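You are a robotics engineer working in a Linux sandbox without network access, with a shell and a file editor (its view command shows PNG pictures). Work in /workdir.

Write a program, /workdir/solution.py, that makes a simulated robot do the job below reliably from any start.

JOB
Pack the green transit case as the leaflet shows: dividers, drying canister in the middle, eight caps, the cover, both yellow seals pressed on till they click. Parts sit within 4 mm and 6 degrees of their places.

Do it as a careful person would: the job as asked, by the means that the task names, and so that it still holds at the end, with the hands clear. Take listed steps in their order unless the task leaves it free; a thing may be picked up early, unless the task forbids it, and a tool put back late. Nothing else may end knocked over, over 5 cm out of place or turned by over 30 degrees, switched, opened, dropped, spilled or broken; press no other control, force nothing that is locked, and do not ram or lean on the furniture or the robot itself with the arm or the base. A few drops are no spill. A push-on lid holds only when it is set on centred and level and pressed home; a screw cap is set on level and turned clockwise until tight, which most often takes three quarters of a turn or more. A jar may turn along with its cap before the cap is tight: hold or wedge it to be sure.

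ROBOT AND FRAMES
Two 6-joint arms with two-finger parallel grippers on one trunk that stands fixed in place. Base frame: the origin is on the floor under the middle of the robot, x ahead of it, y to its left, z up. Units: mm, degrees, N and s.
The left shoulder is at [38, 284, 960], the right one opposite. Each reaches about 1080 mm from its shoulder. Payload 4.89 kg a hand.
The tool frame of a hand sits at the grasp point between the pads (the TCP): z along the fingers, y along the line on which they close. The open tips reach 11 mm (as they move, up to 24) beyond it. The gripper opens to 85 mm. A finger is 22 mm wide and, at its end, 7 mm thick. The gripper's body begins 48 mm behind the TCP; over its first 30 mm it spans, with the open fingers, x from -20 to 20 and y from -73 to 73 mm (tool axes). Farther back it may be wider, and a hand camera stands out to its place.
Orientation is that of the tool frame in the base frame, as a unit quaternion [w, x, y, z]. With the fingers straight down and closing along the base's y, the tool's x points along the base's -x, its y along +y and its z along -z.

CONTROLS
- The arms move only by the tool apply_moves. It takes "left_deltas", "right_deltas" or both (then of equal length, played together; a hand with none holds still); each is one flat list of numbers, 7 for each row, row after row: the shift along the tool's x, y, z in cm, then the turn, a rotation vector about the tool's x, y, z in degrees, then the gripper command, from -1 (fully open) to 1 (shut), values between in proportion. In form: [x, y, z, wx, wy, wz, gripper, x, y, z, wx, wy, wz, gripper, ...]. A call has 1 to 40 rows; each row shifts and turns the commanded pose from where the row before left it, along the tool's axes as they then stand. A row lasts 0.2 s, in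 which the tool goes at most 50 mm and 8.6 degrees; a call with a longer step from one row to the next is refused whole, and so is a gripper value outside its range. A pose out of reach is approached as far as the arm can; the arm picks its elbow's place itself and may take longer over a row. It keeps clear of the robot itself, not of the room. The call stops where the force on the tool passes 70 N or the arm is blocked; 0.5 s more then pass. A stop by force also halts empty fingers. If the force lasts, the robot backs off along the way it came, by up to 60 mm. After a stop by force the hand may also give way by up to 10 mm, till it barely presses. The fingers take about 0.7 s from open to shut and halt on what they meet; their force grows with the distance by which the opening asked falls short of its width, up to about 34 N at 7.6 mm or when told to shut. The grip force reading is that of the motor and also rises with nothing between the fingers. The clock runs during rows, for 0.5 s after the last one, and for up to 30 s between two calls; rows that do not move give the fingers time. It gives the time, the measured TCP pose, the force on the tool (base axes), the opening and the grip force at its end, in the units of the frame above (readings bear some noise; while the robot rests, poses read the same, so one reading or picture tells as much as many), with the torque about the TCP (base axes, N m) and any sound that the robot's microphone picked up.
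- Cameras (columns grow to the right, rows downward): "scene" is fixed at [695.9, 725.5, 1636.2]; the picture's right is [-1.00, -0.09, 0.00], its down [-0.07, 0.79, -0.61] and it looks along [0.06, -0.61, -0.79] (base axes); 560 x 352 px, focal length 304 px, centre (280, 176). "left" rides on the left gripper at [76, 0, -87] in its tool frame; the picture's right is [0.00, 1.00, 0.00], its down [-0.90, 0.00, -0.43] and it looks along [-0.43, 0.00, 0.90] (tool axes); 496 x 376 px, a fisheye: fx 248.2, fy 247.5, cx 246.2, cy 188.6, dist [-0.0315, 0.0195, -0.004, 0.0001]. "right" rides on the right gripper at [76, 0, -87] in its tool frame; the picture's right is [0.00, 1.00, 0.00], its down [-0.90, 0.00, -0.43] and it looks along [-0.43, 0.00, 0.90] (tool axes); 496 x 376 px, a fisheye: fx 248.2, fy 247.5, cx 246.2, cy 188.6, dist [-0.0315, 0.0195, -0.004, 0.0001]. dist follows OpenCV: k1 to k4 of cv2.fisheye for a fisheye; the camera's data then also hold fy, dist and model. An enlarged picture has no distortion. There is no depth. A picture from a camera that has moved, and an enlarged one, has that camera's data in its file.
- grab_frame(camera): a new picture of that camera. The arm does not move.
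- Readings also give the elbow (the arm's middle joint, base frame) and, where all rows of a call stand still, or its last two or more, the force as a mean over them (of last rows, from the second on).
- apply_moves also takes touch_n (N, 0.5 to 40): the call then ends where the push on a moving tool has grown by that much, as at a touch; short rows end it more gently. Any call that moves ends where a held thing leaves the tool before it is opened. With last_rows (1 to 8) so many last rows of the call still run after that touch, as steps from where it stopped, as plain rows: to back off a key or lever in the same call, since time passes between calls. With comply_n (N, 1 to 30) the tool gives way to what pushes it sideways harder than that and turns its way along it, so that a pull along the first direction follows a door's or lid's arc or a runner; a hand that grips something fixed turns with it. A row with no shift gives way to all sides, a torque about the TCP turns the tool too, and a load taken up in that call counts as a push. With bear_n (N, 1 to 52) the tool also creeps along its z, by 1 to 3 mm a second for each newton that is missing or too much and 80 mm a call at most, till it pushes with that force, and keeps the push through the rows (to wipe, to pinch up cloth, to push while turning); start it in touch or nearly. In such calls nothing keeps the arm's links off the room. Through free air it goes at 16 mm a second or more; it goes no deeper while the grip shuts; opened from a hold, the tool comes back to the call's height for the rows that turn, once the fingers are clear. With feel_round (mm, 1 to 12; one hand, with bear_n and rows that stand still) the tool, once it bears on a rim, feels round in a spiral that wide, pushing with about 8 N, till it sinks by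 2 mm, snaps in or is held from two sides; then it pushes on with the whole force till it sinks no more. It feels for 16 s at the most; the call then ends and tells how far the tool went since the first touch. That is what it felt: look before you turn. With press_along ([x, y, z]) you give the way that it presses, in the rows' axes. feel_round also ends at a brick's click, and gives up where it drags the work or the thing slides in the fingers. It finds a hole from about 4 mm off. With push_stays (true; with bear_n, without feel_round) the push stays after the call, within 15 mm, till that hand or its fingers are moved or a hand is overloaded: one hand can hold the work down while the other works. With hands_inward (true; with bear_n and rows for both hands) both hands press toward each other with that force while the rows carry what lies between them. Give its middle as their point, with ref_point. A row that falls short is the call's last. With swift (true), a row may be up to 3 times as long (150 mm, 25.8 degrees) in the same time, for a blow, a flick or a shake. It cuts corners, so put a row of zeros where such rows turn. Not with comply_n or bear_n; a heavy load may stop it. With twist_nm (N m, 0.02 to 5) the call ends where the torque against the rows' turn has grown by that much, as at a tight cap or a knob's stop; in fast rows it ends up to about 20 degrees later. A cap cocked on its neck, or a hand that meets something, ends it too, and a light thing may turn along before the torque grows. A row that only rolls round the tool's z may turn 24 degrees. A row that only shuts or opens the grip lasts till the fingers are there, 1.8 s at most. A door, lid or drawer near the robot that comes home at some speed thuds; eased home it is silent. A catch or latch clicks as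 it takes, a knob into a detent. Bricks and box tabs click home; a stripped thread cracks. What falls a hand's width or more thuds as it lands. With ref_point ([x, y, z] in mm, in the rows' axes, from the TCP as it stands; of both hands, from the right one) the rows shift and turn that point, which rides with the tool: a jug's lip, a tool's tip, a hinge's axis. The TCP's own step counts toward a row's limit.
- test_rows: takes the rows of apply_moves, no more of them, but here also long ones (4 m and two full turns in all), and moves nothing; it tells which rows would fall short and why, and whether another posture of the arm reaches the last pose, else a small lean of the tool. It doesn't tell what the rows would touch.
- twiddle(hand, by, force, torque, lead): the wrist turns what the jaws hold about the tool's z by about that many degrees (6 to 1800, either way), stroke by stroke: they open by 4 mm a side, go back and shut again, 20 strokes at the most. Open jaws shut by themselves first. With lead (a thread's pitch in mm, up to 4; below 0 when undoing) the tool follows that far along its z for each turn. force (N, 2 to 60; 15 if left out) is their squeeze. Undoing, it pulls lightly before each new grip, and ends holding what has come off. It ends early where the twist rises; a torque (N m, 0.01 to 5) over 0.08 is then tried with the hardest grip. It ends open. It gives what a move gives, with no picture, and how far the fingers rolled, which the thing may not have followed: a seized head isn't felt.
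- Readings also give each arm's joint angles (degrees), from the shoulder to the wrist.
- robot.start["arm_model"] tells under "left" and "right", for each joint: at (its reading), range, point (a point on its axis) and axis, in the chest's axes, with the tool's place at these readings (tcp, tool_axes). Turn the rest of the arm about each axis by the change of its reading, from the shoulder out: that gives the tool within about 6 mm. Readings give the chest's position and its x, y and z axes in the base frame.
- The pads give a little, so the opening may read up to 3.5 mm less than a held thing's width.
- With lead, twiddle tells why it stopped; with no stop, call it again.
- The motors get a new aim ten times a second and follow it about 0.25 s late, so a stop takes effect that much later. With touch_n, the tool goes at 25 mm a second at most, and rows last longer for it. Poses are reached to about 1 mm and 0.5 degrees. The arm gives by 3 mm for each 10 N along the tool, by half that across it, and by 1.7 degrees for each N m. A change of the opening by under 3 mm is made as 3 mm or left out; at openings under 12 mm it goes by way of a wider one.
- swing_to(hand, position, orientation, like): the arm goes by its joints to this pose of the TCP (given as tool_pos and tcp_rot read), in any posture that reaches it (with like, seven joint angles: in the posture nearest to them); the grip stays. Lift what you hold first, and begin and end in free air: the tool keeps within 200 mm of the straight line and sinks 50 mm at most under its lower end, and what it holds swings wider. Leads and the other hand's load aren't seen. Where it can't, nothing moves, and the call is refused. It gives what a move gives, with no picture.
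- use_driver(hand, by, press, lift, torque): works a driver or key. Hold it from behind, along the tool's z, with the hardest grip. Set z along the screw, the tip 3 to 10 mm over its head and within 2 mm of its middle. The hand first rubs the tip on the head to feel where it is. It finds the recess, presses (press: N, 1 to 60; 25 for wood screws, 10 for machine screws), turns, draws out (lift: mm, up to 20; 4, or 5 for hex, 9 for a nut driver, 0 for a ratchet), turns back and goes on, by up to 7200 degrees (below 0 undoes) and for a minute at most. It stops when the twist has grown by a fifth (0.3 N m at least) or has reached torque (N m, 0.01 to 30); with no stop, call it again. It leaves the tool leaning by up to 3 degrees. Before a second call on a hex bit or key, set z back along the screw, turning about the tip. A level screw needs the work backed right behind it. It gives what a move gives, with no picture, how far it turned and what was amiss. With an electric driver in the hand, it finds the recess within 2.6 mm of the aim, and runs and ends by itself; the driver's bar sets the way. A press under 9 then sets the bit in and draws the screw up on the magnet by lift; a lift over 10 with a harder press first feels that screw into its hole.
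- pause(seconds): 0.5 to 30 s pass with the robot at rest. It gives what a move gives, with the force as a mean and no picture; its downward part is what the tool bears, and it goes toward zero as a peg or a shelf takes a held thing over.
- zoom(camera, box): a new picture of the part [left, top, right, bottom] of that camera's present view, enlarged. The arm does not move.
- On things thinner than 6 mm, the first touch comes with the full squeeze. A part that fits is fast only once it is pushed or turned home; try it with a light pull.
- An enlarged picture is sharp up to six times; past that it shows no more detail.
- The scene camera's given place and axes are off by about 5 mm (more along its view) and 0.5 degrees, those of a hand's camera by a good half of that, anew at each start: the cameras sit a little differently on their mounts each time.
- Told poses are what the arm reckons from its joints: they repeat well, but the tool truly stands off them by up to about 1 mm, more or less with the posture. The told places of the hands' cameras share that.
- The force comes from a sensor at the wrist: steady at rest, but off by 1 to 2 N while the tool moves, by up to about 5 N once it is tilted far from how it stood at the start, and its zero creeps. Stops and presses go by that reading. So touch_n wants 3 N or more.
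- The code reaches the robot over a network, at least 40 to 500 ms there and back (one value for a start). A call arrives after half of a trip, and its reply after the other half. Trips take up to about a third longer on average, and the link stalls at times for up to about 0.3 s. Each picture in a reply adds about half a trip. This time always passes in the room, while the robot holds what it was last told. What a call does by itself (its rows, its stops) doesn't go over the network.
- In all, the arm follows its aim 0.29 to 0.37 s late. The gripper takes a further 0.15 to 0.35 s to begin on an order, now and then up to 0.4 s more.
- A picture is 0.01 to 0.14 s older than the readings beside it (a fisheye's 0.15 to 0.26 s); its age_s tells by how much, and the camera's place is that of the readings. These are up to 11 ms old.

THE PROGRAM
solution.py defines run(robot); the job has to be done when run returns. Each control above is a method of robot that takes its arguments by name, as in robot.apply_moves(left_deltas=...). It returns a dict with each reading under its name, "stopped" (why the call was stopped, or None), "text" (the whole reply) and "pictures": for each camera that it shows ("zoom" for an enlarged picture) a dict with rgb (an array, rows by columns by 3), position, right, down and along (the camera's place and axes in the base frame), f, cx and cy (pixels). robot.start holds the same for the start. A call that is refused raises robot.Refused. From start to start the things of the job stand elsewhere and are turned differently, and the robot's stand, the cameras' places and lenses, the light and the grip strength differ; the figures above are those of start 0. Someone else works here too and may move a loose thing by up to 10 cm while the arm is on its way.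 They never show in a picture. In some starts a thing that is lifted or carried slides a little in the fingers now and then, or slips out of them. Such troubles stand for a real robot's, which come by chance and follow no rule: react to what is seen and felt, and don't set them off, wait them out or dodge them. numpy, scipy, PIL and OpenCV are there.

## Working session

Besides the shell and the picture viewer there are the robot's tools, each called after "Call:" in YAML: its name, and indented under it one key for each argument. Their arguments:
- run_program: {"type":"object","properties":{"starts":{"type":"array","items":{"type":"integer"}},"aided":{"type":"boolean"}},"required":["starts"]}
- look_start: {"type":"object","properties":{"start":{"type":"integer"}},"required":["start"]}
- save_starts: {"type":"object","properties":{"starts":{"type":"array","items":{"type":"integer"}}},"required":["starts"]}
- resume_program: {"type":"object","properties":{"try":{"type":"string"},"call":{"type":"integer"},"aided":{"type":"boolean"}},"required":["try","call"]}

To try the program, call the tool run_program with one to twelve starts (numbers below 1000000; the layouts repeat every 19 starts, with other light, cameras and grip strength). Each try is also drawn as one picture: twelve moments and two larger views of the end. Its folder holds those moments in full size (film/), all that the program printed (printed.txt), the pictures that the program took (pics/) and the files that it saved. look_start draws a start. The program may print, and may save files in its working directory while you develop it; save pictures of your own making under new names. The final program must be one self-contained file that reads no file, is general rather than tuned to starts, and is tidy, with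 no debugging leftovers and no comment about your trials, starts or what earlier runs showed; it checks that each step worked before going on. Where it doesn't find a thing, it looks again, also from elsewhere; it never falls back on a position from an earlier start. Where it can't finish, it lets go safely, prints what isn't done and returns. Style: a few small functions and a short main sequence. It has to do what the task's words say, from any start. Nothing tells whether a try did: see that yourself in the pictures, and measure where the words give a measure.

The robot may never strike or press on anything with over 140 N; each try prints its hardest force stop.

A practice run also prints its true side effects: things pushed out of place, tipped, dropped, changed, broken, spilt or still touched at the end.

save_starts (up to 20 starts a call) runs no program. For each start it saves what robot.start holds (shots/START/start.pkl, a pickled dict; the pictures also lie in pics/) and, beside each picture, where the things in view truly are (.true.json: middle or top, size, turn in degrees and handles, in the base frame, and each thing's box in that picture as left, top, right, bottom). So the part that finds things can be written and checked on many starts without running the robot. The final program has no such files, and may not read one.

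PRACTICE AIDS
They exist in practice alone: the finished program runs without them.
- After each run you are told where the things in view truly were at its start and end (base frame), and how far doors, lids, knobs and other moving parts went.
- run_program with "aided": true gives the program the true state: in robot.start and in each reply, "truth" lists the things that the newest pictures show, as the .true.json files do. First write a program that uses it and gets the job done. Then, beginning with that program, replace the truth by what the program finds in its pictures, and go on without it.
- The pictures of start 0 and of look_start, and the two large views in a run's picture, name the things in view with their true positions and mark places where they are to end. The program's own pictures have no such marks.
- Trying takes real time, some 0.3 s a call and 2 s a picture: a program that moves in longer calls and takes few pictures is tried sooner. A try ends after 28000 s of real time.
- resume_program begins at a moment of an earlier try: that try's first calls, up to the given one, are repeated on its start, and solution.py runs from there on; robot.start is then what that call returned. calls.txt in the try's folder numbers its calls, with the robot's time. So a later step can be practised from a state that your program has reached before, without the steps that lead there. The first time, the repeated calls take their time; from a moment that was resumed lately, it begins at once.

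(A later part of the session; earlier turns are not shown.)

View /workdir/dev/s0_scene.png

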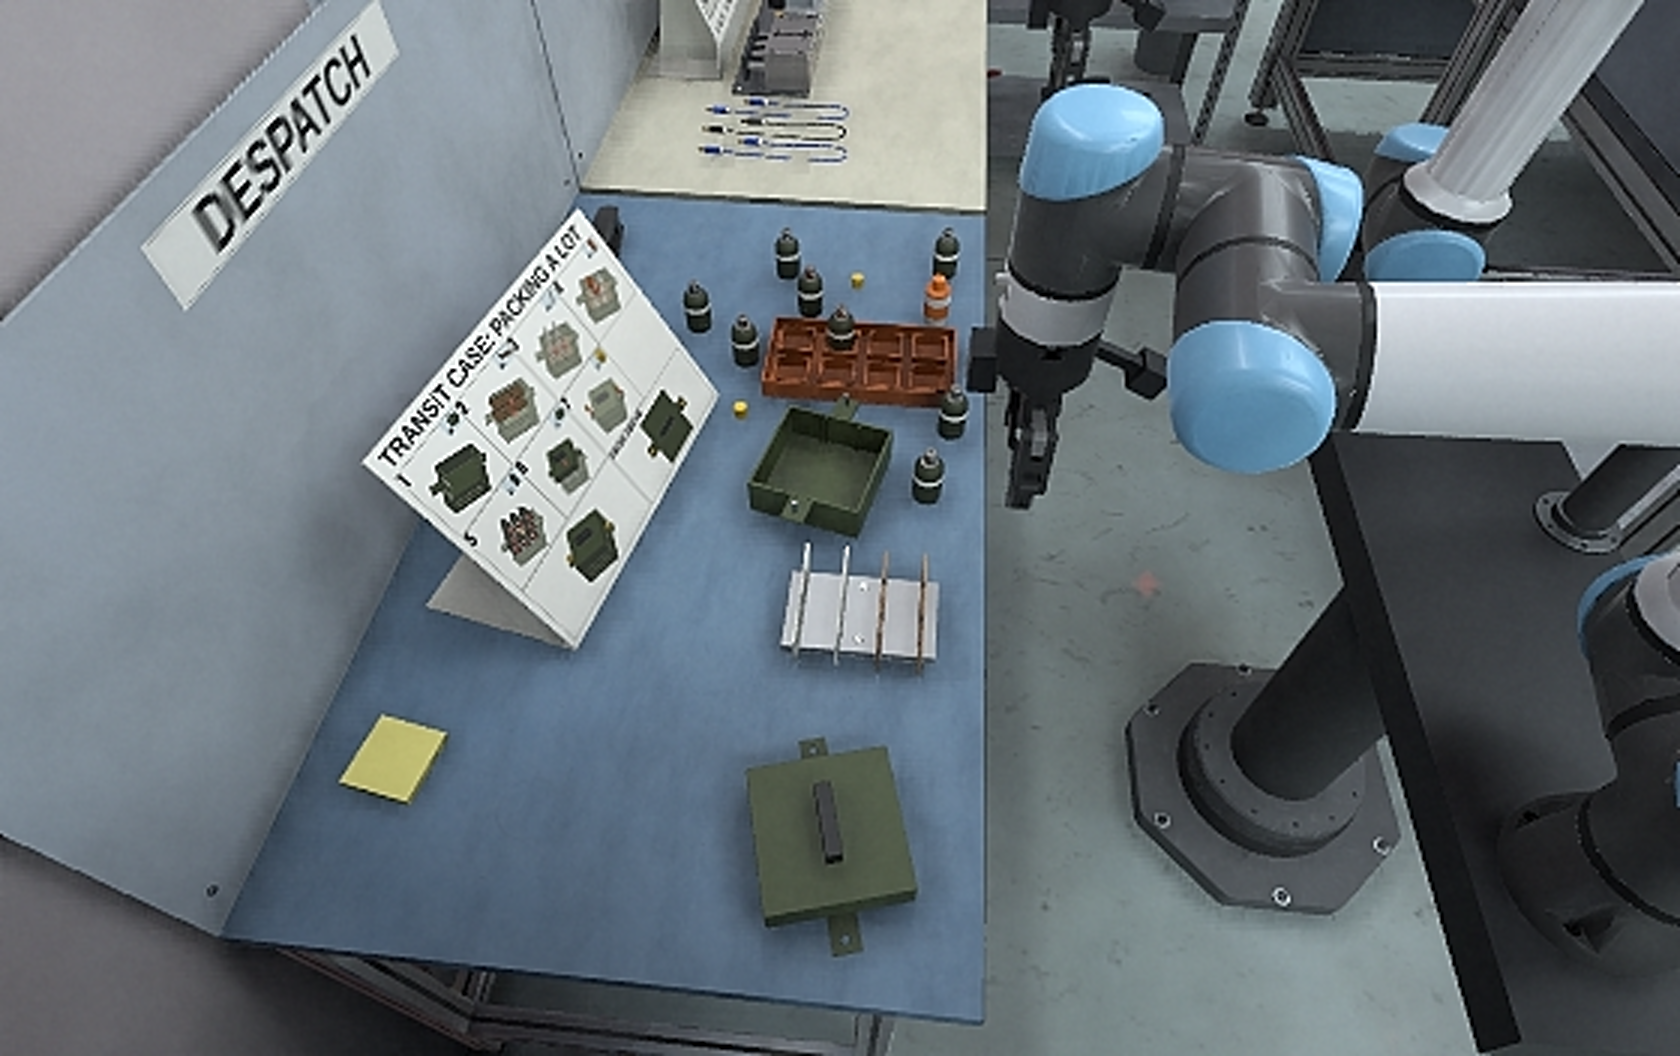

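View /workdir/dev/sc0.png

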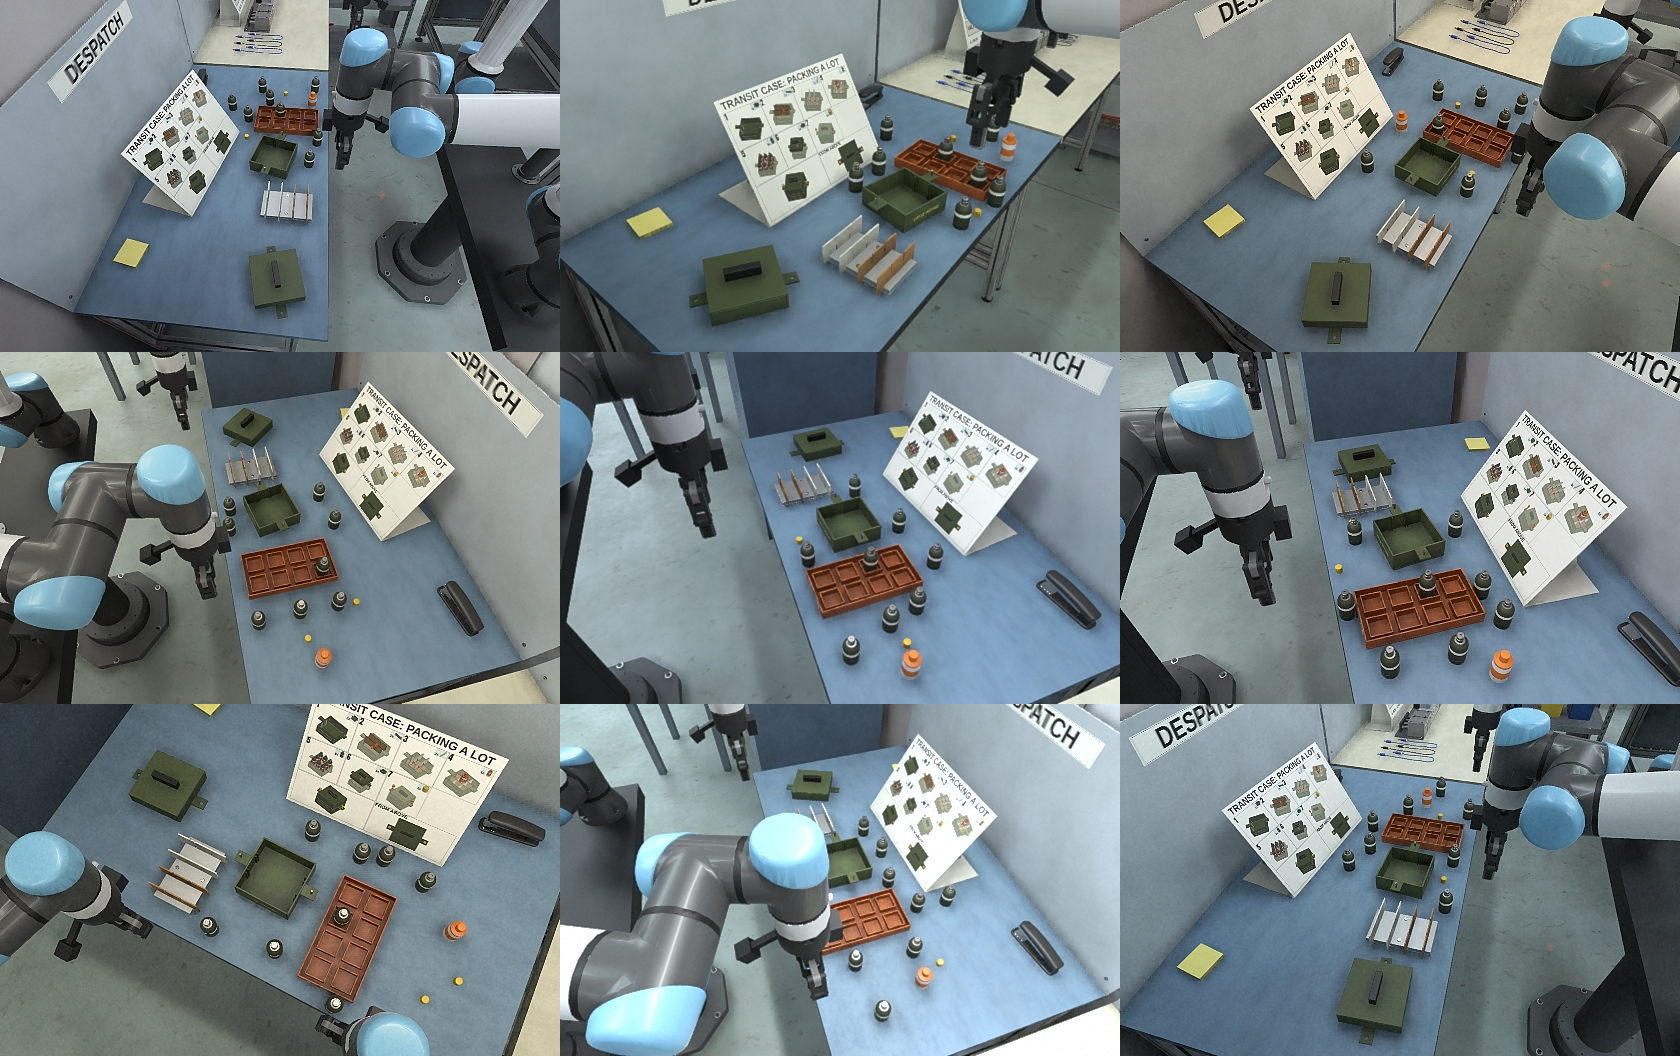

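```bash
cd /workdir; cat > dev/base.py <<'E'
import numpy as np, cv2, pickle
from scipy.spatial.transform import Rotation as Rot

def quat(q): return Rot.from_quat([q[1],q[2],q[3],q[0]]).as_matrix()
def down(yaw, pitch=0):
    return Rot.from_euler('z',yaw,degrees=True).as_matrix()@Rot.from_euler('y',pitch,degrees=True).as_matrix()@np.diag([-1.,1,-1])
class Arm:
    def __init__(s,robot,side):
        s.robot,s.side=robot,side; s.grip=-1; s.take(robot.start)
    def take(s,r):
        s.r=r; s.p=np.array(r[s.side+'_tool_pos']); s.R=quat(r[s.side+'_tcp_rot']); s.w=r[s.side+'_width']; s.f=np.array(r[s.side+'_contact_force']); return r
    def go(s,p=None,R=None,grip=None,step=45,hold=0,**kw):
        p=s.p if p is None else np.array(p,float); R=s.R if R is None else R
        if grip is not None: s.grip=grip
        rv=Rot.from_matrix(s.R.T@R).as_rotvec(degrees=True)
        n=int(max(1,np.ceil(np.linalg.norm(p-s.p)/step),np.ceil(np.linalg.norm(rv)/8)))
        rows=[]; Rc=s.R
        for i in range(n):
            rows+=list(Rc.T@(p-s.p)/n/10)+list(rv/n)+[s.grip]
            Rc=Rc@Rot.from_rotvec(rv/n,degrees=True).as_matrix()
        rows+=[0,0,0,0,0,0,s.grip]*hold
        return s.take(s.robot.apply_moves(**{s.side+'_deltas':[float(x) for x in rows]},**kw))
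def save(name,pic):
    cv2.imwrite(name+'.png',pic['rgb'][...,::-1]); pickle.dump(pic,open(name+'.pkl','wb'))
E
cat dev/base.py > solution.py; cat >> solution.py <<'E'
def run(robot):
    L=Arm(robot,'left'); Rr=Arm(robot,'right')
    print(robot.start.get('truth'))
    r=robot.zoom(camera='scene',box=[280,0,510,165]); print(r['text']); print({k:(v.shape if k=='rgb' else v) for k,v in r['pictures']['zoom'].items()})
    r=L.go([850,50,1000],down(0,-35)); print(r['text']); print(r.keys(), r['pictures'].keys())
    r=robot.grab_frame(camera='left'); print(r['text'])
    for box in ([130,60,370,260],[140,70,260,170],[240,70,360,170],[140,150,260,250],[240,150,360,250]):
        r=robot.zoom(camera='left',box=box);print({k:(v.shape if k=='rgb' else v) for k,v in r['pictures']['zoom'].items()})
    r=L.go([860,-15,920],down(0,25)); print(r['text'])
    r=robot.grab_frame(camera='left')
    r=robot.zoom(camera='left',box=[140,90,360,290])
    r=L.go([740,175,900],down(0,0)); print(r['text'])
    r=robot.grab_frame(camera='left')
    r=L.go([700,175,850],down(0,-30)); print(r['text'])
    r=robot.grab_frame(camera='left')
    r=robot.zoom(camera='left',box=[100,20,400,220])
E
```

```text
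(no output)
```

Call:
run_program:
  starts: [6]
  aided: true

```text
start 6: the program ran to its end; ended at 10 s after 16 calls; force stops 0; side effects: none; picture: runs/003_start6/film.png
truly, at the start (base frame, mm): transit case middle [806.0, -15.0, 775.0], turned -91.0 degrees; brown divider middle [658.0, 175.0, 767.0], turned -90.0 degrees; brown divider middle [703.0, 175.0, 767.0], turned -90.0 degrees; white divider middle [748.0, 175.0, 767.0], turned -90.0 degrees; white divider middle [793.0, 175.0, 767.0], turned -90.0 degrees; white-banded cap middle [633.0, 65.0, 779.0], turned -64.0 degrees; white-banded cap middle [608.0, -261.0, 779.0], turned 20.0 degrees; white-banded cap middle [975.0, -223.0, 779.0], turned -3.0 degrees; white-banded cap middle [656.0, -90.0, 779.0], turned -23.0 degrees; white-banded cap middle [790.0, -193.0, 785.0], turned -88.0 degrees; white-banded cap middle [955.0, -39.0, 779.0], turned 17.0 degrees; white-banded cap middle [956.0, -169.0, 779.0], turned 175.0 degrees; white-banded cap middle [959.0, -332.0, 779.0], turned -8.0 degrees; drying canister middle [879.0, -435.0, 778.0], turned 46.0 degrees; transit case cover middle [903.0, 343.0, 770.0], turned 91.0 degrees; yellow seal middle [711.0, -436.0, 749.0], turned 100.0 degrees
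truly, at the end (base frame, mm): transit case middle [806.0, -15.0, 775.0], turned -91.0 degrees; brown divider middle [658.0, 175.0, 767.0], turned -90.0 degrees; brown divider middle [703.0, 175.0, 767.0], turned -90.0 degrees; white divider middle [748.0, 175.0, 767.0], turned -90.0 degrees; white divider middle [793.0, 175.0, 767.0], turned -90.0 degrees; white-banded cap middle [633.0, 65.0, 779.0], turned -64.0 degrees; white-banded cap middle [608.0, -261.0, 779.0], turned 20.0 degrees; white-banded cap middle [975.0, -223.0, 779.0], turned -3.0 degrees; white-banded cap middle [656.0, -90.0, 779.0], turned -23.0 degrees; white-banded cap middle [790.0, -193.0, 785.0], turned -88.0 degrees; white-banded cap middle [955.0, -39.0, 779.0], turned 17.0 degrees; white-banded cap middle [956.0, -169.0, 779.0], turned 175.0 degrees; white-banded cap middle [959.0, -332.0, 779.0], turned -8.0 degrees; drying canister middle [879.0, -435.0, 778.0], turned 46.0 degrees; transit case cover middle [903.0, 343.0, 770.0], turned 91.0 degrees; yellow seal middle [711.0, -436.0, 749.0], turned 100.0 degrees
0.0058, -0.4944]), 'f': 927.0, 'cx': 23.4, 'cy': 199.3, 'age_s': 0.23, 'rgb': (496, 496, 3)}
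t: 5.7
left_tool_pos: [855.0, 12.9, 953.7]
left_tcp_rot: [0.002, 0.0, 1.0, -0.001]
left_contact_force: [-0.2, 0.3, 0.9]
left_torque: [-0.03, -0.01, 0.03]
left_width: 85.2
left_grip_force: 0.2
left_joint angles: [18.5, 72.5, 0.0, 1.6, 74.3, 89.9, 18.5]
left_elbow: [441.9, 285.1, 1088.1]
left hand out of reach, approached as far as the arm can: row 5 (row 5: joint 3 at its end (1 is at the shoulder); short by 4.0 mm and 2.0 degrees)
right_tool_pos: [542.2, -304.9, 1014.0]
right_tcp_rot: [-0.001, -0.001, 1.0, 0.001]
right_contact_force: [-0.3, -0.1, 0.4]
right_torque: [-0.01, -0.03, 0.01]
right_width: 85.2
right_grip_force: 0.1
right_joint angles: [-2.3, 1.0, 0.0, 108.2, 109.1, 89.9, -2.4]
right_elbow: [67.8, -413.0, 1385.0]
left joints allow a turn about the tool's z of: [190.0, -150.0]
chest position: [-0.1, -0.0, 959.9]
chest axes: [[1.0, 0.0, 0.0001], [0.0, 1.0, 0.0], [-0.0001, 0.0, 1.0]]
t: 8.7
left_tool_pos: [740.7, 173.8, 899.2]
left_tcp_rot: [0.001, 0.0, 1.0, -0.001]
left_contact_force: [0.0, 0.4, 0.1]
left_torque: [-0.06, 0.01, 0.01]
left_width: 85.2
left_grip_force: 0.1
left_joint angles: [9.2, 36.6, 0.0, 77.6, 114.2, 90.0, 9.2]
left_elbow: [309.1, 373.0, 1301.1]
right_tool_pos: [542.3, -304.8, 1014.0]
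right_tcp_rot: [-0.001, -0.001, 1.0, 0.001]
right_contact_force: [-0.1, 0.4, 0.1]
right_torque: [-0.06, -0.01, 0.0]
right_width: 85.2
right_grip_force: 0.0
right_joint angles: [-2.3, 1.0, 0.0, 108.2, 109.0, 89.9, -2.4]
right_elbow: [67.8, -413.0, 1385.0]
left joints allow a turn about the tool's z of: [180.0, -160.0]
chest position: [-0.1, -0.0, 959.9]
chest axes: [[1.0, 0.0, 0.0], [0.0, 1.0, 0.0], [0.0, 0.0, 1.0]]
t: 10.2
left_tool_pos: [699.9, 175.3, 849.6]
left_tcp_rot: [0.256, 0.0, 0.967, -0.002]
left_contact_force: [-1.0, 1.0, -1.2]
left_torque: [-0.15, -0.22, -0.05]
left_width: 85.2
left_grip_force: 0.1
left_joint angles: [11.7, 32.5, 0.0, 109.2, 170.9, 95.6, 10.2]
left_elbow: [281.9, 366.8, 1318.9]
right_tool_pos: [542.2, -304.7, 1014.0]
right_tcp_rot: [-0.001, -0.001, 1.0, 0.001]
right_contact_force: [0.0, 0.0, 0.1]
right_torque: [0.01, 0.01, 0.0]
right_width: 85.2
right_grip_force: 0.1
right_joint angles: [-2.3, 1.0, 0.0, 108.2, 109.0, 89.9, -2.4]
right_elbow: [67.8, -413.0, 1385.0]
left joints allow a turn about the tool's z of: [180.0, -160.0]
chest position: [-0.1, -0.0, 959.9]
chest axes: [[1.0, 0.0001, 0.0], [-0.0001, 1.0, 0.0], [0.0, 0.0, 1.0]]
```

```bash
cd /workdir; ls runs/003_start6 runs/003_start6/pics; cat runs/003_start6/calls.txt; cut -c1-400 runs/003_start6/printed.txt | head -70
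```

```text
runs/003_start6:
calls.txt
film
film.png
pics
printed.txt
solution.py

runs/003_start6/pics:
000_left.json
000_left.png
000_right.json
000_right.png
000_scene.json
000_scene.png
001_zoom.json
001_zoom.png
003_left.json
003_left.png
004_zoom.json
004_zoom.png
005_zoom.json
005_zoom.png
006_zoom.json
006_zoom.png
007_zoom.json
007_zoom.png
008_zoom.json
008_zoom.png
011_left.json
011_left.png
012_zoom.json
012_zoom.png
014_left.json
014_left.png
016_left.json
016_left.png
017_zoom.json
017_zoom.png
1 0.1 s zoom
2 3.2 s apply_moves
3 3.3 s grab_frame
4 3.4 s zoom
5 3.5 s zoom
6 3.6 s zoom
7 3.7 s zoom
8 3.8 s zoom
9 5.7 s apply_moves
10 5.8 s grab_frame
11 5.9 s zoom
12 8.7 s apply_moves
13 8.7 s grab_frame
14 10.2 s apply_moves
15 10.3 s grab_frame
16 10.4 s zoom
[{'name': 'transit case', 'centre': [806.0, -15.0, 775.0], 'size': [210.0, 141.0, 71.0], 'yaw': -91.0, 'tilt': 0, 'foot_top_z': [740.0, 811.0]}, {'name': 'brown divider', 'centre': [658.0, 175.0, 767.0], 'size': [131.0, 3.0, 46.0], 'yaw': -90.0, 'tilt': 0, 'foot_top_z': [744.0, 790.0]}, {'name': 'brown divider', 'centre': [703.0, 175.0, 767.0], 'size': [131.0, 3.0, 46.0], 'yaw': -90.0, 'tilt': 0, 
2.13 times; it has an f, cx and cy of its own
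{'position': array([ 493.1, -196.4, 1862.2]), 'right': array([ 0.4567, -0.8896,  0.    ]), 'down': array([-0.8447, -0.4337, -0.3137]), 'along': array([ 0.2791,  0.1433, -0.9495]), 'f': 1031.6, 'cx': 34.7, 'cy': 375.5, 'age_s': 0.042, 'rgb': (352, 560, 3)}
t: 3.2
left_tool_pos: [849.7, 50.6, 1000.7]
left_tcp_rot: [0.3, -0.001, 0.954, 0.002]
left_contact_force: [-1.3, 0.9, -1.8]
left_torque: [-0.14, -0.33, -0.07]
left_width: 85.2
left_grip_force: 0.1
left_joint angles: [19.3, 42.0, 0.0, 67.6, 142.9, 101.1, 16.2]
left_elbow: [326.2, 319.0, 1275.9]
right_tool_pos: [542.2, -304.9, 1014.0]
right_tcp_rot: [-0.001, -0.001, 1.0, 0.001]
right_contact_force: [0.1, 0.0, 0.4]
right_torque: [-0.03, 0.03, -0.01]
right_width: 85.2
right_grip_force: 0.0
right_joint angles: [-2.3, 1.0, 0.0, 108.2, 109.0, 89.9, -2.4]
right_elbow: [67.8, -413.0, 1385.0]
left joints allow a turn about the tool's z of: [190.0, -160.0]
chest position: [-0.1, -0.0, 959.9]
chest axes: [[1.0, 0.0, 0.0], [0.0, 1.0, 0.0], [0.0, 0.0, 1.0]]
dict_keys(['stopped', 'text', 't', 'left_tool_pos', 'left_tcp_rot', 'left_contact_force', 'left_torque', 'left_width', 'left_grip_force', 'left_joint angles', 'left_elbow', 'right_tool_pos', 'right_tcp_rot', 'right_contact_force', 'right_torque', 'right_width', 'right_grip_force', 'right_joint angles', 'right_elbow', "left joints allow a turn about the tool's z of", 'chest position', 'chest axes',
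taken
{'position': array([ 737.7,   49.6, 1026.8]), 'right': array([-0.006,  1.   ,  0.001]), 'down': array([0.4945, 0.0021, 0.8692]), 'along': array([ 0.8692,  0.0058, -0.4945]), 'f': 416.6, 'cx': 238.2, 'cy': 313.5, 'age_s': 0.232, 'rgb': (496, 496, 3)}
{'position': array([ 737.7,   49.6, 1026.8]), 'right': array([-0.006,  1.   ,  0.001]), 'down': array([0.4944, 0.0021, 0.8693]), 'along': array([ 0.8692,  0.0058, -0.4944]), 'f': 875.7, 'cx': 442.3, 'cy': 528.6, 'age_s': 0.242, 'rgb': (496, 496, 3)}
{'position': array([ 737.7,   49.6, 1026.8]), 'right': array([-0.006,  1.   ,  0.001]), 'down': array([0.4944, 0.0021, 0.8693]), 'along': array([ 0.8692,  0.0058, -0.4944]), 'f': 862.0, 'cx': 23.1, 'cy': 527.2, 'age_s': 0.243, 'rgb': (496, 496, 3)}
{'position': array([ 737.7,   49.6, 1026.8]), 'right': array([-0.006 ,  1.    ,  0.0011]), 'down': array([0.4944, 0.0021, 0.8692]), 'along': array([ 0.8692,  0.0058, -0.4944]), 'f': 941.0, 'cx': 442.3, 'cy': 198.9, 'age_s': 0.253, 'rgb': (496, 496, 3)}
{'position': array([ 737.7,   49.6, 1026.8]), 'right': array([-0.006,  1.   ,  0.001]), 'down': array([0.4944, 0.0021, 0.8692]), 'along': array([ 0.8692,  0.0058, -0.4944]), 'f': 927.0, 'cx': 23.4, 'cy': 199.3, 'age_s': 0.23, 'rgb': (496, 496, 3)}
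t: 5.7
left_tool_pos: [855.0, 12.9, 953.7]
left_tcp_rot: [0.002, 0.0, 1.0, -0.001]
left_contact_force: [-0.2, 0.3, 0.9]
left_torque: [-0.03, -0.01, 0.03]
left_width: 85.2
left_grip_force: 0.2
left_joint angles: [18.5, 72.5, 0.0, 1.6, 74.3, 89.9, 18.5]
left_elbow: [441.9, 285.1, 1088.1]
left hand out of reach, approached as far as the arm can: row 5 (row 5: joint 3 at its end (1 is at the shoulder); short by 4.0 mm and 2.0 degrees)
right_tool_pos: [542.2, -304.9, 1014.0]
right_tcp_rot: [-0.001, -0.001, 1.0, 0.001]
right_contact_force: [-0.3, -0.1, 0.4]
right_torque: [-0.01, -0.03, 0.01]
right_width: 85.2
right_grip_force: 0.1
right_joint angles: [-2.3, 1.0, 0.0, 108.2, 109.1, 89.9, -2.4]
right_elbow: [67.8, -413.0, 1385.0]
left joints allow a turn about the tool's z of: [190.0, -150.0]
chest position: [-0.1, -0.0, 959.9]
chest axes: [[1.0, 0.0, 0.0001], [0.0, 1.0, 0.0], [-0.0001, 0.0, 1.0]]
t: 8.7
left_tool_pos: [740.7, 173.8, 899.2]
left_tcp_rot: [0.001, 0.0, 1.0, -0.001]
left_contact_force: [0.0, 0.4, 0.1]
left_torque: [-0.06, 0.01, 0.01]
left_width: 85.2
left_grip_force: 0.1
left_joint angles: [9.2, 36.6, 0.0, 77.6, 114.2, 90.0, 9.2]
left_elbow: [309.1, 373.0, 1301.1]
right_tool_pos: [542.3, -304.8, 1014.0]
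right_tcp_rot: [-0.001, -0.001, 1.0, 0.001]
right_contact_force: [-0.1, 0.4, 0.1]
right_torque: [-0.06, -0.01, 0.0]
right_width: 85.2
right_grip_force: 0.0
right_joint angles: [-2.3, 1.0, 0.0, 108.2, 109.0, 89.9, -2.4]
right_elbow: [67.8, -413.0, 1385.0]
left joints allow a turn about the tool's z of: [180.0, -160.0]
chest position: [-0.1, -0.0, 959.9]
```

```bash
cd /workdir; cat > dev/m.py <<'E'
import sys,cv2,numpy as np
# m.py out cols scale files...
out,cols,sc=sys.argv[1],int(sys.argv[2]),float(sys.argv[3])
ims=[]
for f in sys.argv[4:]:
    flip=f.endswith('@'); im=cv2.imread(f.rstrip('@'))
    if flip: im=im[::-1,::-1].copy()
    im=cv2.resize(im,None,fx=sc,fy=sc,interpolation=cv2.INTER_CUBIC if sc>=1 else cv2.INTER_AREA)
    cv2.putText(im,f.split('/')[-1],(3,12),0,0.4,(0,255,255),1); ims.append(im)
h=max(i.shape[0] for i in ims); w=max(i.shape[1] for i in ims)
rows=(len(ims)+cols-1)//cols
M=np.zeros((rows*h,cols*w,3),np.uint8)
for k,i in enumerate(ims): M[k//cols*h:k//cols*h+i.shape[0],k%cols*w:k%cols*w+i.shape[1]]=i
cv2.imwrite(out,M)
E
P=runs/003_start6/pics; python dev/m.py dev/a.png 2 1.5 $P/008_zoom.png@ $P/007_zoom.png@ $P/006_zoom.png@ $P/005_zoom.png@; python dev/m.py dev/b.png 3 1.1 $P/003_left.png@ $P/011_left.png@ $P/012_zoom.png@ $P/014_left.png@ $P/016_left.png@ $P/017_zoom.png@
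```

```text
(no output)
```

View /workdir/dev/a.png

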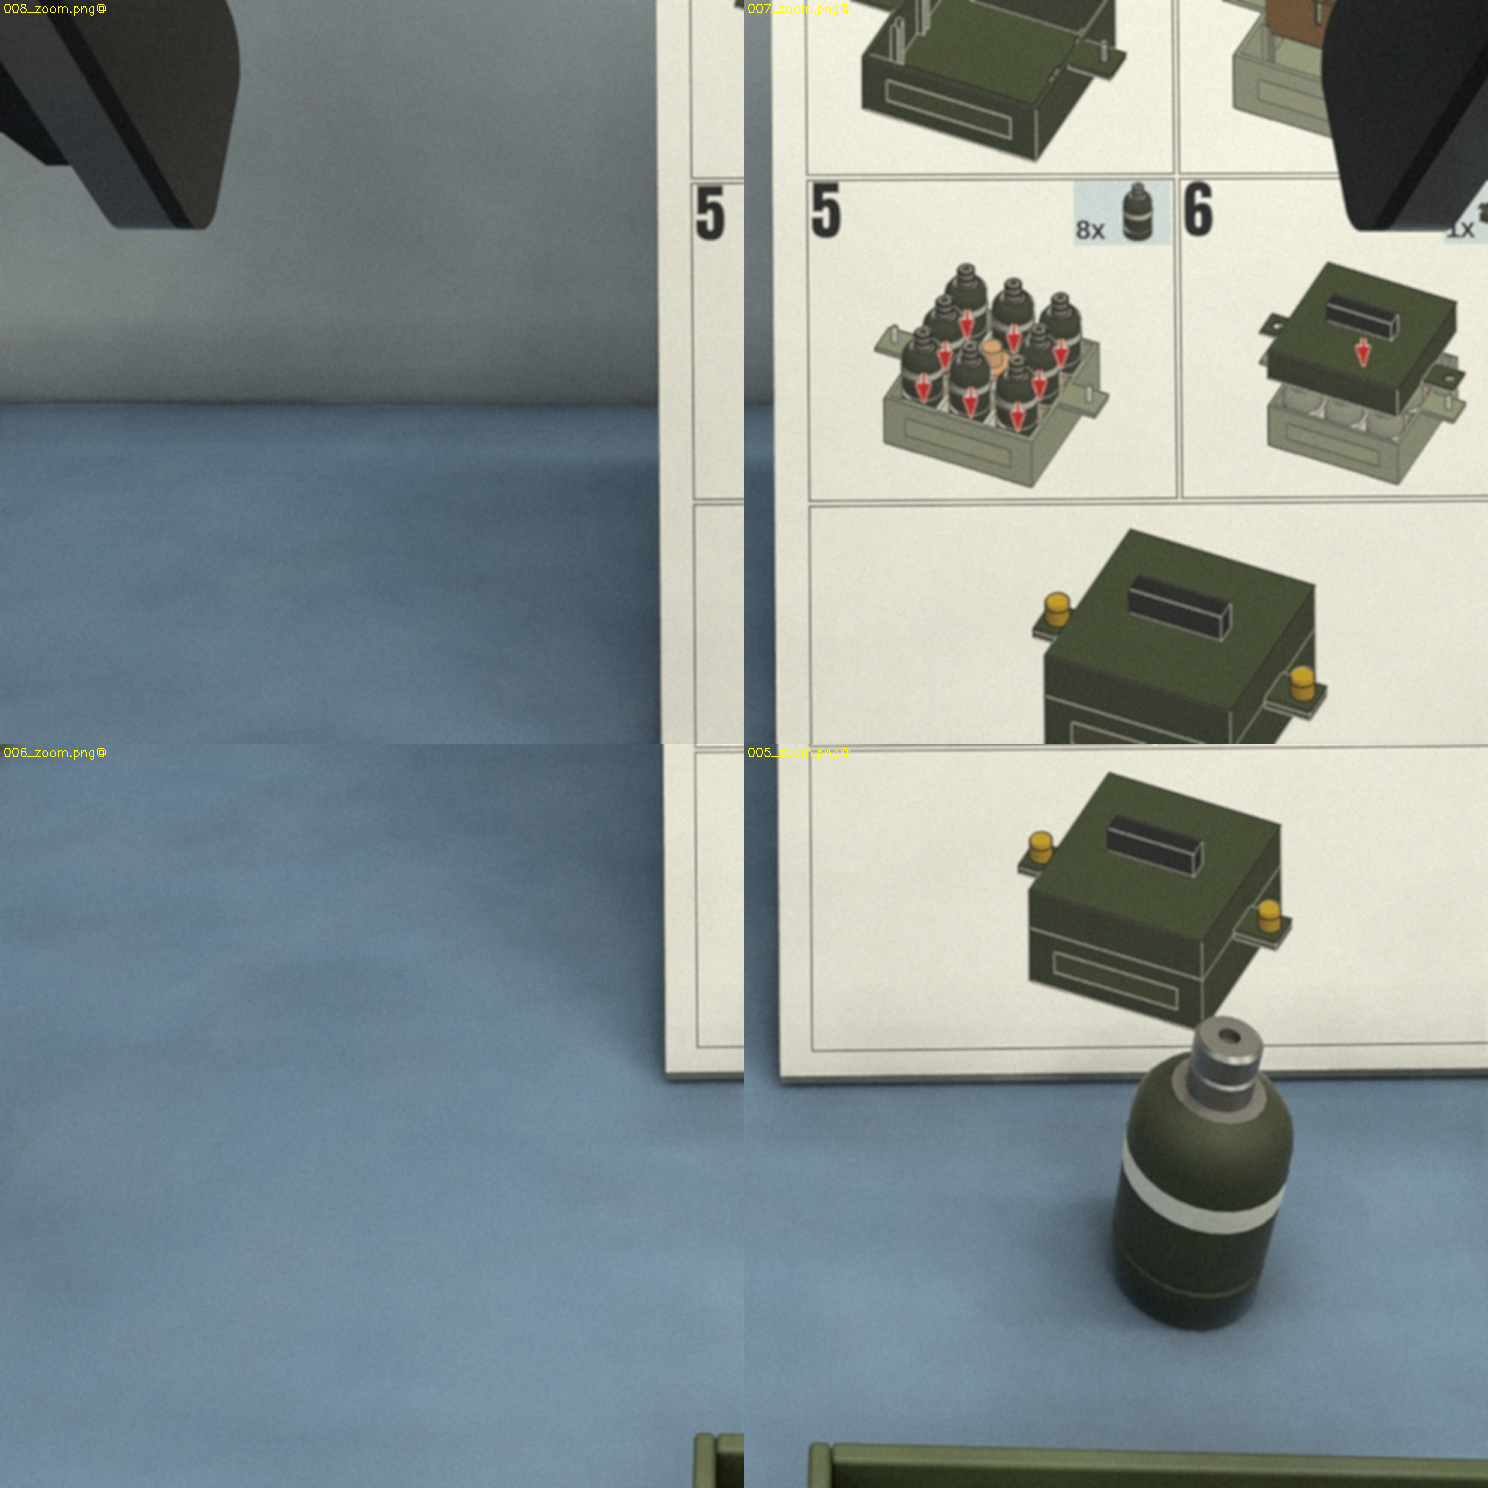

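View /workdir/dev/b.png

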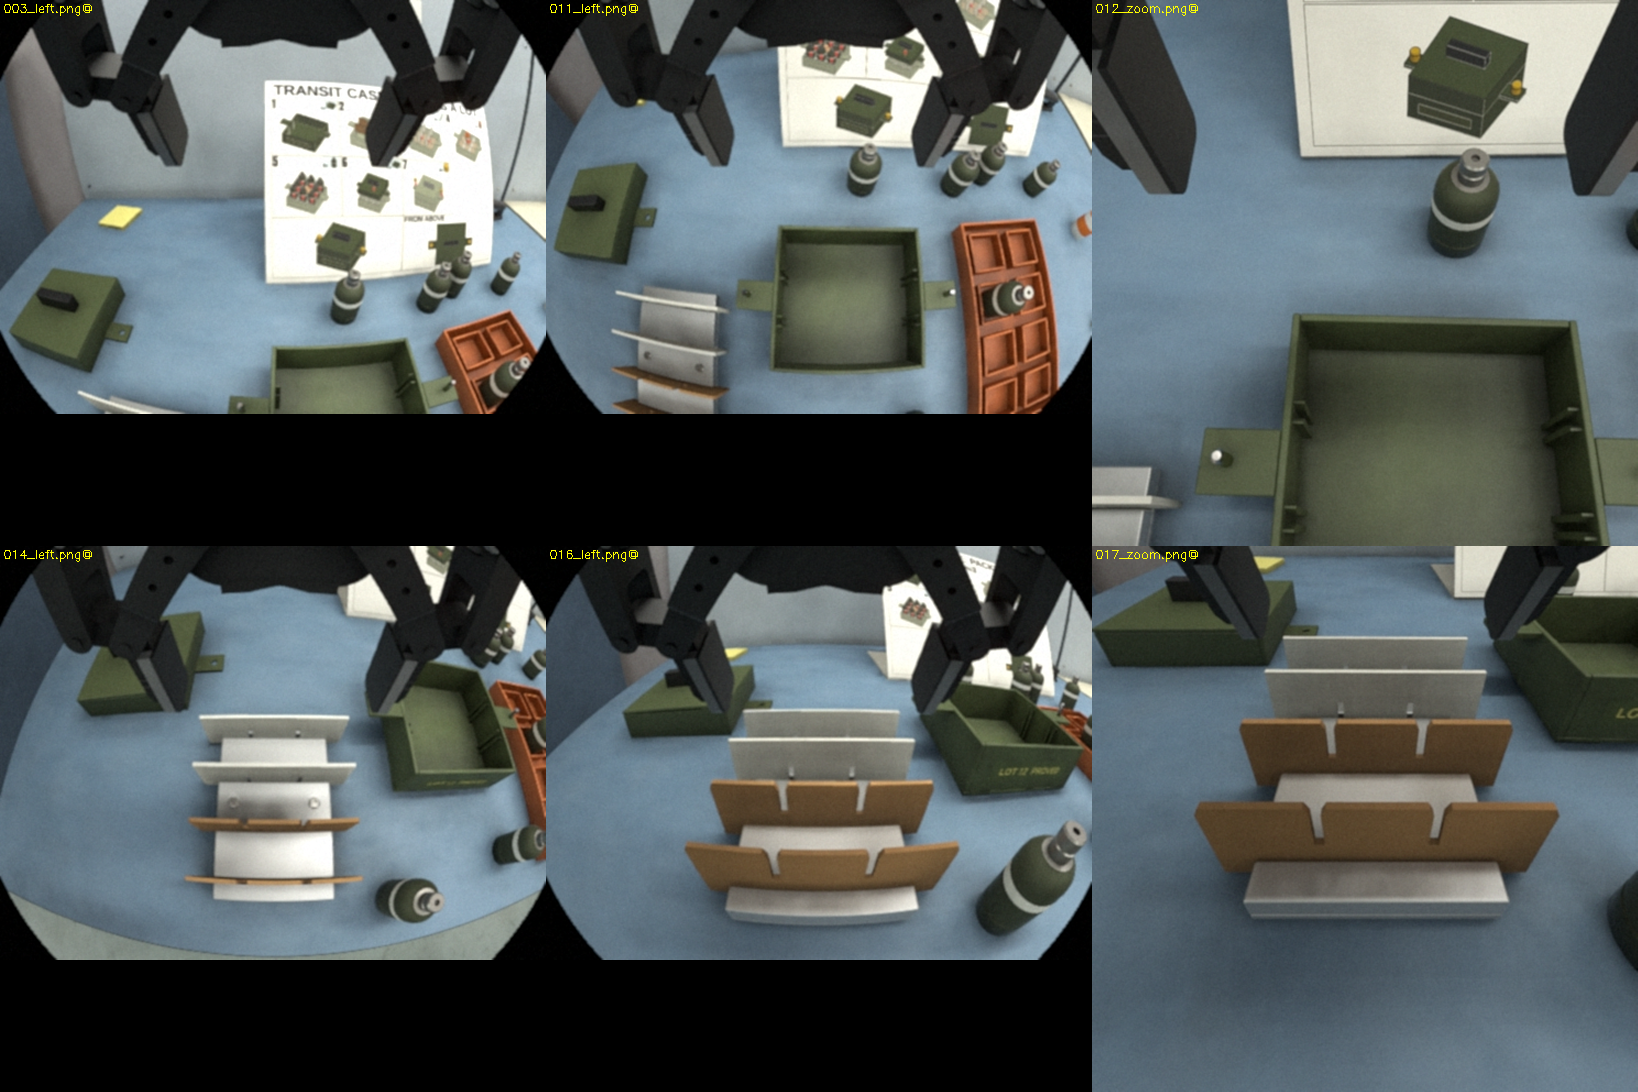

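```bash
cd /workdir; cat dev/base.py > solution.py; cat >> solution.py <<'E'
def run(robot):
    L=Arm(robot,'left'); Rr=Arm(robot,'right')
    n=[0]
    def z(cam,box):
        n[0]+=1
        r=robot.zoom(camera=cam,box=box); save('z%02d'%n[0],r['pictures']['zoom'])
    def g(cam):
        n[0]+=1
        r=robot.grab_frame(camera=cam); save('z%02d'%n[0],r['pictures'][cam])
    Rr.go([880,-150,1130],down(0,-35)); print(Rr.r['text'])
    g('right')
    for box in ([110,110,210,210],[180,110,280,210],[260,110,360,210],[130,50,280,170]):
        z('right',box)
    Rr.go([600,-400,1050],down(0,0))
    L.go([840,-15,860],down(0,0)); print(L.r['text'])
    g('left'); z('left',[100,10,400,310]); z('left',[50,60,200,210]); z('left',[300,60,450,210])
    L.go([800,40,900],down(-90,0)); print(L.r['text'])
    g('left'); z('left',[100,30,400,330]); z('left',[190,130,310,250])
    L.go([800,-40,850],down(-90,0)); print(L.r['text'])
    g('left'); z('left',[100,30,400,330]);z('left',[170,130,330,290])
    L.go([800,-40,950],down(-90,0))
    L.go([900,343,900],down(0,0)); print(L.r['text'])
    g('left'); z('left',[100,30,400,330])
    L.go([850,343,800],down(0,-40)); print(L.r['text'])
    g('left'); z('left',[100,30,400,330])
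    Rr.go([700,-436,800],down(0,0)); g('right'); z('right',[190,120,300,230])
    Rr.go([690,-436,780],down(0,-40)); g('right'); z('right',[190,100,300,210])
    Rr.go([820,-436,840],down(0,-40)); g('right'); z('right',[150,100,350,300])
E
```

```text
(no output)
```

Call:
run_program:
  starts: [6]
  aided: true

```text
start 6: the program ran to its end; ended at 29 s after 36 calls; force stops 0; side effects: none; picture: runs/004_start6/film.png
truly, at the start (base frame, mm): transit case middle [806.0, -15.0, 775.0], turned -91.0 degrees; brown divider middle [658.0, 175.0, 767.0], turned -90.0 degrees; brown divider middle [703.0, 175.0, 767.0], turned -90.0 degrees; white divider middle [748.0, 175.0, 767.0], turned -90.0 degrees; white divider middle [793.0, 175.0, 767.0], turned -90.0 degrees; white-banded cap middle [633.0, 65.0, 779.0], turned -64.0 degrees; white-banded cap middle [608.0, -261.0, 779.0], turned 20.0 degrees; white-banded cap middle [975.0, -223.0, 779.0], turned -3.0 degrees; white-banded cap middle [656.0, -90.0, 779.0], turned -23.0 degrees; white-banded cap middle [790.0, -193.0, 785.0], turned -88.0 degrees; white-banded cap middle [955.0, -39.0, 779.0], turned 17.0 degrees; white-banded cap middle [956.0, -169.0, 779.0], turned 175.0 degrees; white-banded cap middle [959.0, -332.0, 779.0], turned -8.0 degrees; drying canister middle [879.0, -435.0, 778.0], turned 46.0 degrees; transit case cover middle [903.0, 343.0, 770.0], turned 91.0 degrees; yellow seal middle [711.0, -436.0, 749.0], turned 100.0 degrees
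truly, at the end (base frame, mm): transit case middle [806.0, -15.0, 775.0], turned -91.0 degrees; brown divider middle [658.0, 175.0, 767.0], turned -90.0 degrees; brown divider middle [703.0, 175.0, 767.0], turned -90.0 degrees; white divider middle [748.0, 175.0, 767.0], turned -90.0 degrees; white divider middle [793.0, 175.0, 767.0], turned -90.0 degrees; white-banded cap middle [633.0, 65.0, 779.0], turned -64.0 degrees; white-banded cap middle [608.0, -261.0, 779.0], turned 20.0 degrees; white-banded cap middle [975.0, -223.0, 779.0], turned -3.0 degrees; white-banded cap middle [656.0, -90.0, 779.0], turned -23.0 degrees; white-banded cap middle [790.0, -193.0, 785.0], turned -88.0 degrees; white-banded cap middle [955.0, -39.0, 779.0], turned 17.0 degrees; white-banded cap middle [956.0, -169.0, 779.0], turned 175.0 degrees; white-banded cap middle [959.0, -332.0, 779.0], turned -8.0 degrees; drying canister middle [879.0, -435.0, 778.0], turned 46.0 degrees; transit case cover middle [903.0, 343.0, 770.0], turned 91.0 degrees; yellow seal middle [711.0, -436.0, 749.0], turned 100.0 degrees
9.8, -12.0]
right_elbow: [100.9, -422.0, 1382.9]
left joints allow a turn about the tool's z of: [100.0, -240.0]
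chest position: [-0.1, -0.0, 959.9]
chest axes: [[1.0, 0.0, 0.0], [0.0, 1.0, 0.0], [0.0, 0.0, 1.0]]
t: 15.1
left_tool_pos: [800.3, -40.6, 848.6]
left_tcp_rot: [0.001, 0.706, 0.708, 0.0]
left_contact_force: [-0.1, 0.6, 0.4]
left_torque: [-0.08, 0.0, 0.0]
left_width: 85.2
left_grip_force: 0.1
left_joint angles: [23.0, 62.0, 0.0, 38.2, 100.3, 90.0, -66.8]
left_elbow: [401.9, 267.0, 1160.0]
right_tool_pos: [599.2, -398.9, 1048.0]
right_tcp_rot: [0.004, 0.002, 1.0, 0.001]
right_contact_force: [-0.2, -0.1, 0.2]
right_torque: [0.01, -0.03, 0.01]
right_width: 85.2
right_grip_force: 0.0
right_joint angles: [-12.2, 5.5, 0.0, 98.4, 104.1, 89.8, -12.0]
right_elbow: [100.9, -422.0, 1382.9]
left joints allow a turn about the tool's z of: [100.0, -240.0]
chest position: [-0.1, -0.0, 959.9]
chest axes: [[1.0, 0.0, 0.0], [0.0, 1.0, 0.0], [0.0, 0.0, 1.0]]
t: 19.9
left_tool_pos: [898.6, 343.1, 902.0]
left_tcp_rot: [0.0, -0.002, 1.0, -0.001]
left_contact_force: [0.2, 0.0, 0.0]
left_torque: [-0.01, 0.03, 0.01]
left_width: 85.2
left_grip_force: 0.1
left_joint angles: [-3.9, 54.3, 0.0, 45.2, 99.4, 89.9, -3.8]
left_elbow: [405.0, 437.1, 1208.2]
right_tool_pos: [599.1, -399.1, 1048.0]
right_tcp_rot: [0.004, 0.002, 1.0, 0.001]
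right_contact_force: [-0.3, 0.0, 0.6]
right_torque: [-0.01, -0.02, 0.0]
right_width: 85.2
right_grip_force: 0.0
right_joint angles: [-12.2, 5.5, 0.0, 98.4, 104.2, 89.8, -12.0]
right_elbow: [100.9, -422.0, 1382.9]
left joints allow a turn about the tool's z of: [170.0, -170.0]
chest position: [-0.3, -0.1, 959.9]
chest axes: [[1.0, 0.0001, 0.0002], [-0.0001, 1.0, 0.0001], [-0.0002, -0.0001, 1.0]]
t: 22.1
left_tool_pos: [850.0, 343.4, 799.6]
left_tcp_rot: [0.342, 0.002, 0.94, 0.001]
left_contact_force: [-1.9, 1.2, -2.3]
left_torque: [-0.15, -0.45, -0.09]
left_width: 85.2
left_grip_force: 0.0
left_joint angles: [-5.2, 48.8, 0.0, 95.6, 184.3, 86.7, -4.2]
left_elbow: [379.1, 442.1, 1240.1]
right_tool_pos: [599.2, -399.1, 1047.9]
right_tcp_rot: [0.003, 0.002, 1.0, 0.001]
right_contact_force: [-0.2, -0.4, 0.2]
right_torque: [0.04, -0.01, 0.01]
right_width: 85.2
right_grip_force: 0.1
right_joint angles: [-12.3, 5.5, 0.0, 98.4, 104.2, 89.8, -12.0]
right_elbow: [100.9, -422.0, 1382.9]
left joints allow a turn about the tool's z of: [170.0, -180.0]
chest position: [-0.1, 0.1, 959.9]
chest axes: [[1.0, 0.0001, 0.0], [-0.0001, 1.0, -0.0001], [0.0, 0.0001, 1.0]]
```

```bash
cd /workdir; P=runs/004_start6; ls $P; python dev/m.py dev/a.png 3 1.1 $P/z0{1,2,3,4,5}.png@;  python dev/m.py dev/b.png 3 1.1 $P/z{07,08,09,11,12,14,15,17,19}.png@; python dev/m.py dev/c.png 3 1.1 $P/z{21,23,25}.png@
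```

```text
calls.txt
film
film.png
pics
printed.txt
solution.py
z01.pkl
z01.png
z02.pkl
z02.png
z03.pkl
z03.png
z04.pkl
z04.png
z05.pkl
z05.png
z06.pkl
z06.png
z07.pkl
z07.png
z08.pkl
z08.png
z09.pkl
z09.png
z10.pkl
z10.png
z11.pkl
z11.png
z12.pkl
z12.png
z13.pkl
z13.png
z14.pkl
z14.png
z15.pkl
z15.png
z16.pkl
z16.png
z17.pkl
z17.png
z18.pkl
z18.png
z19.pkl
z19.png
z20.pkl
z20.png
z21.pkl
z21.png
z22.pkl
z22.png
z23.pkl
z23.png
z24.pkl
z24.png
z25.pkl
z25.png
```

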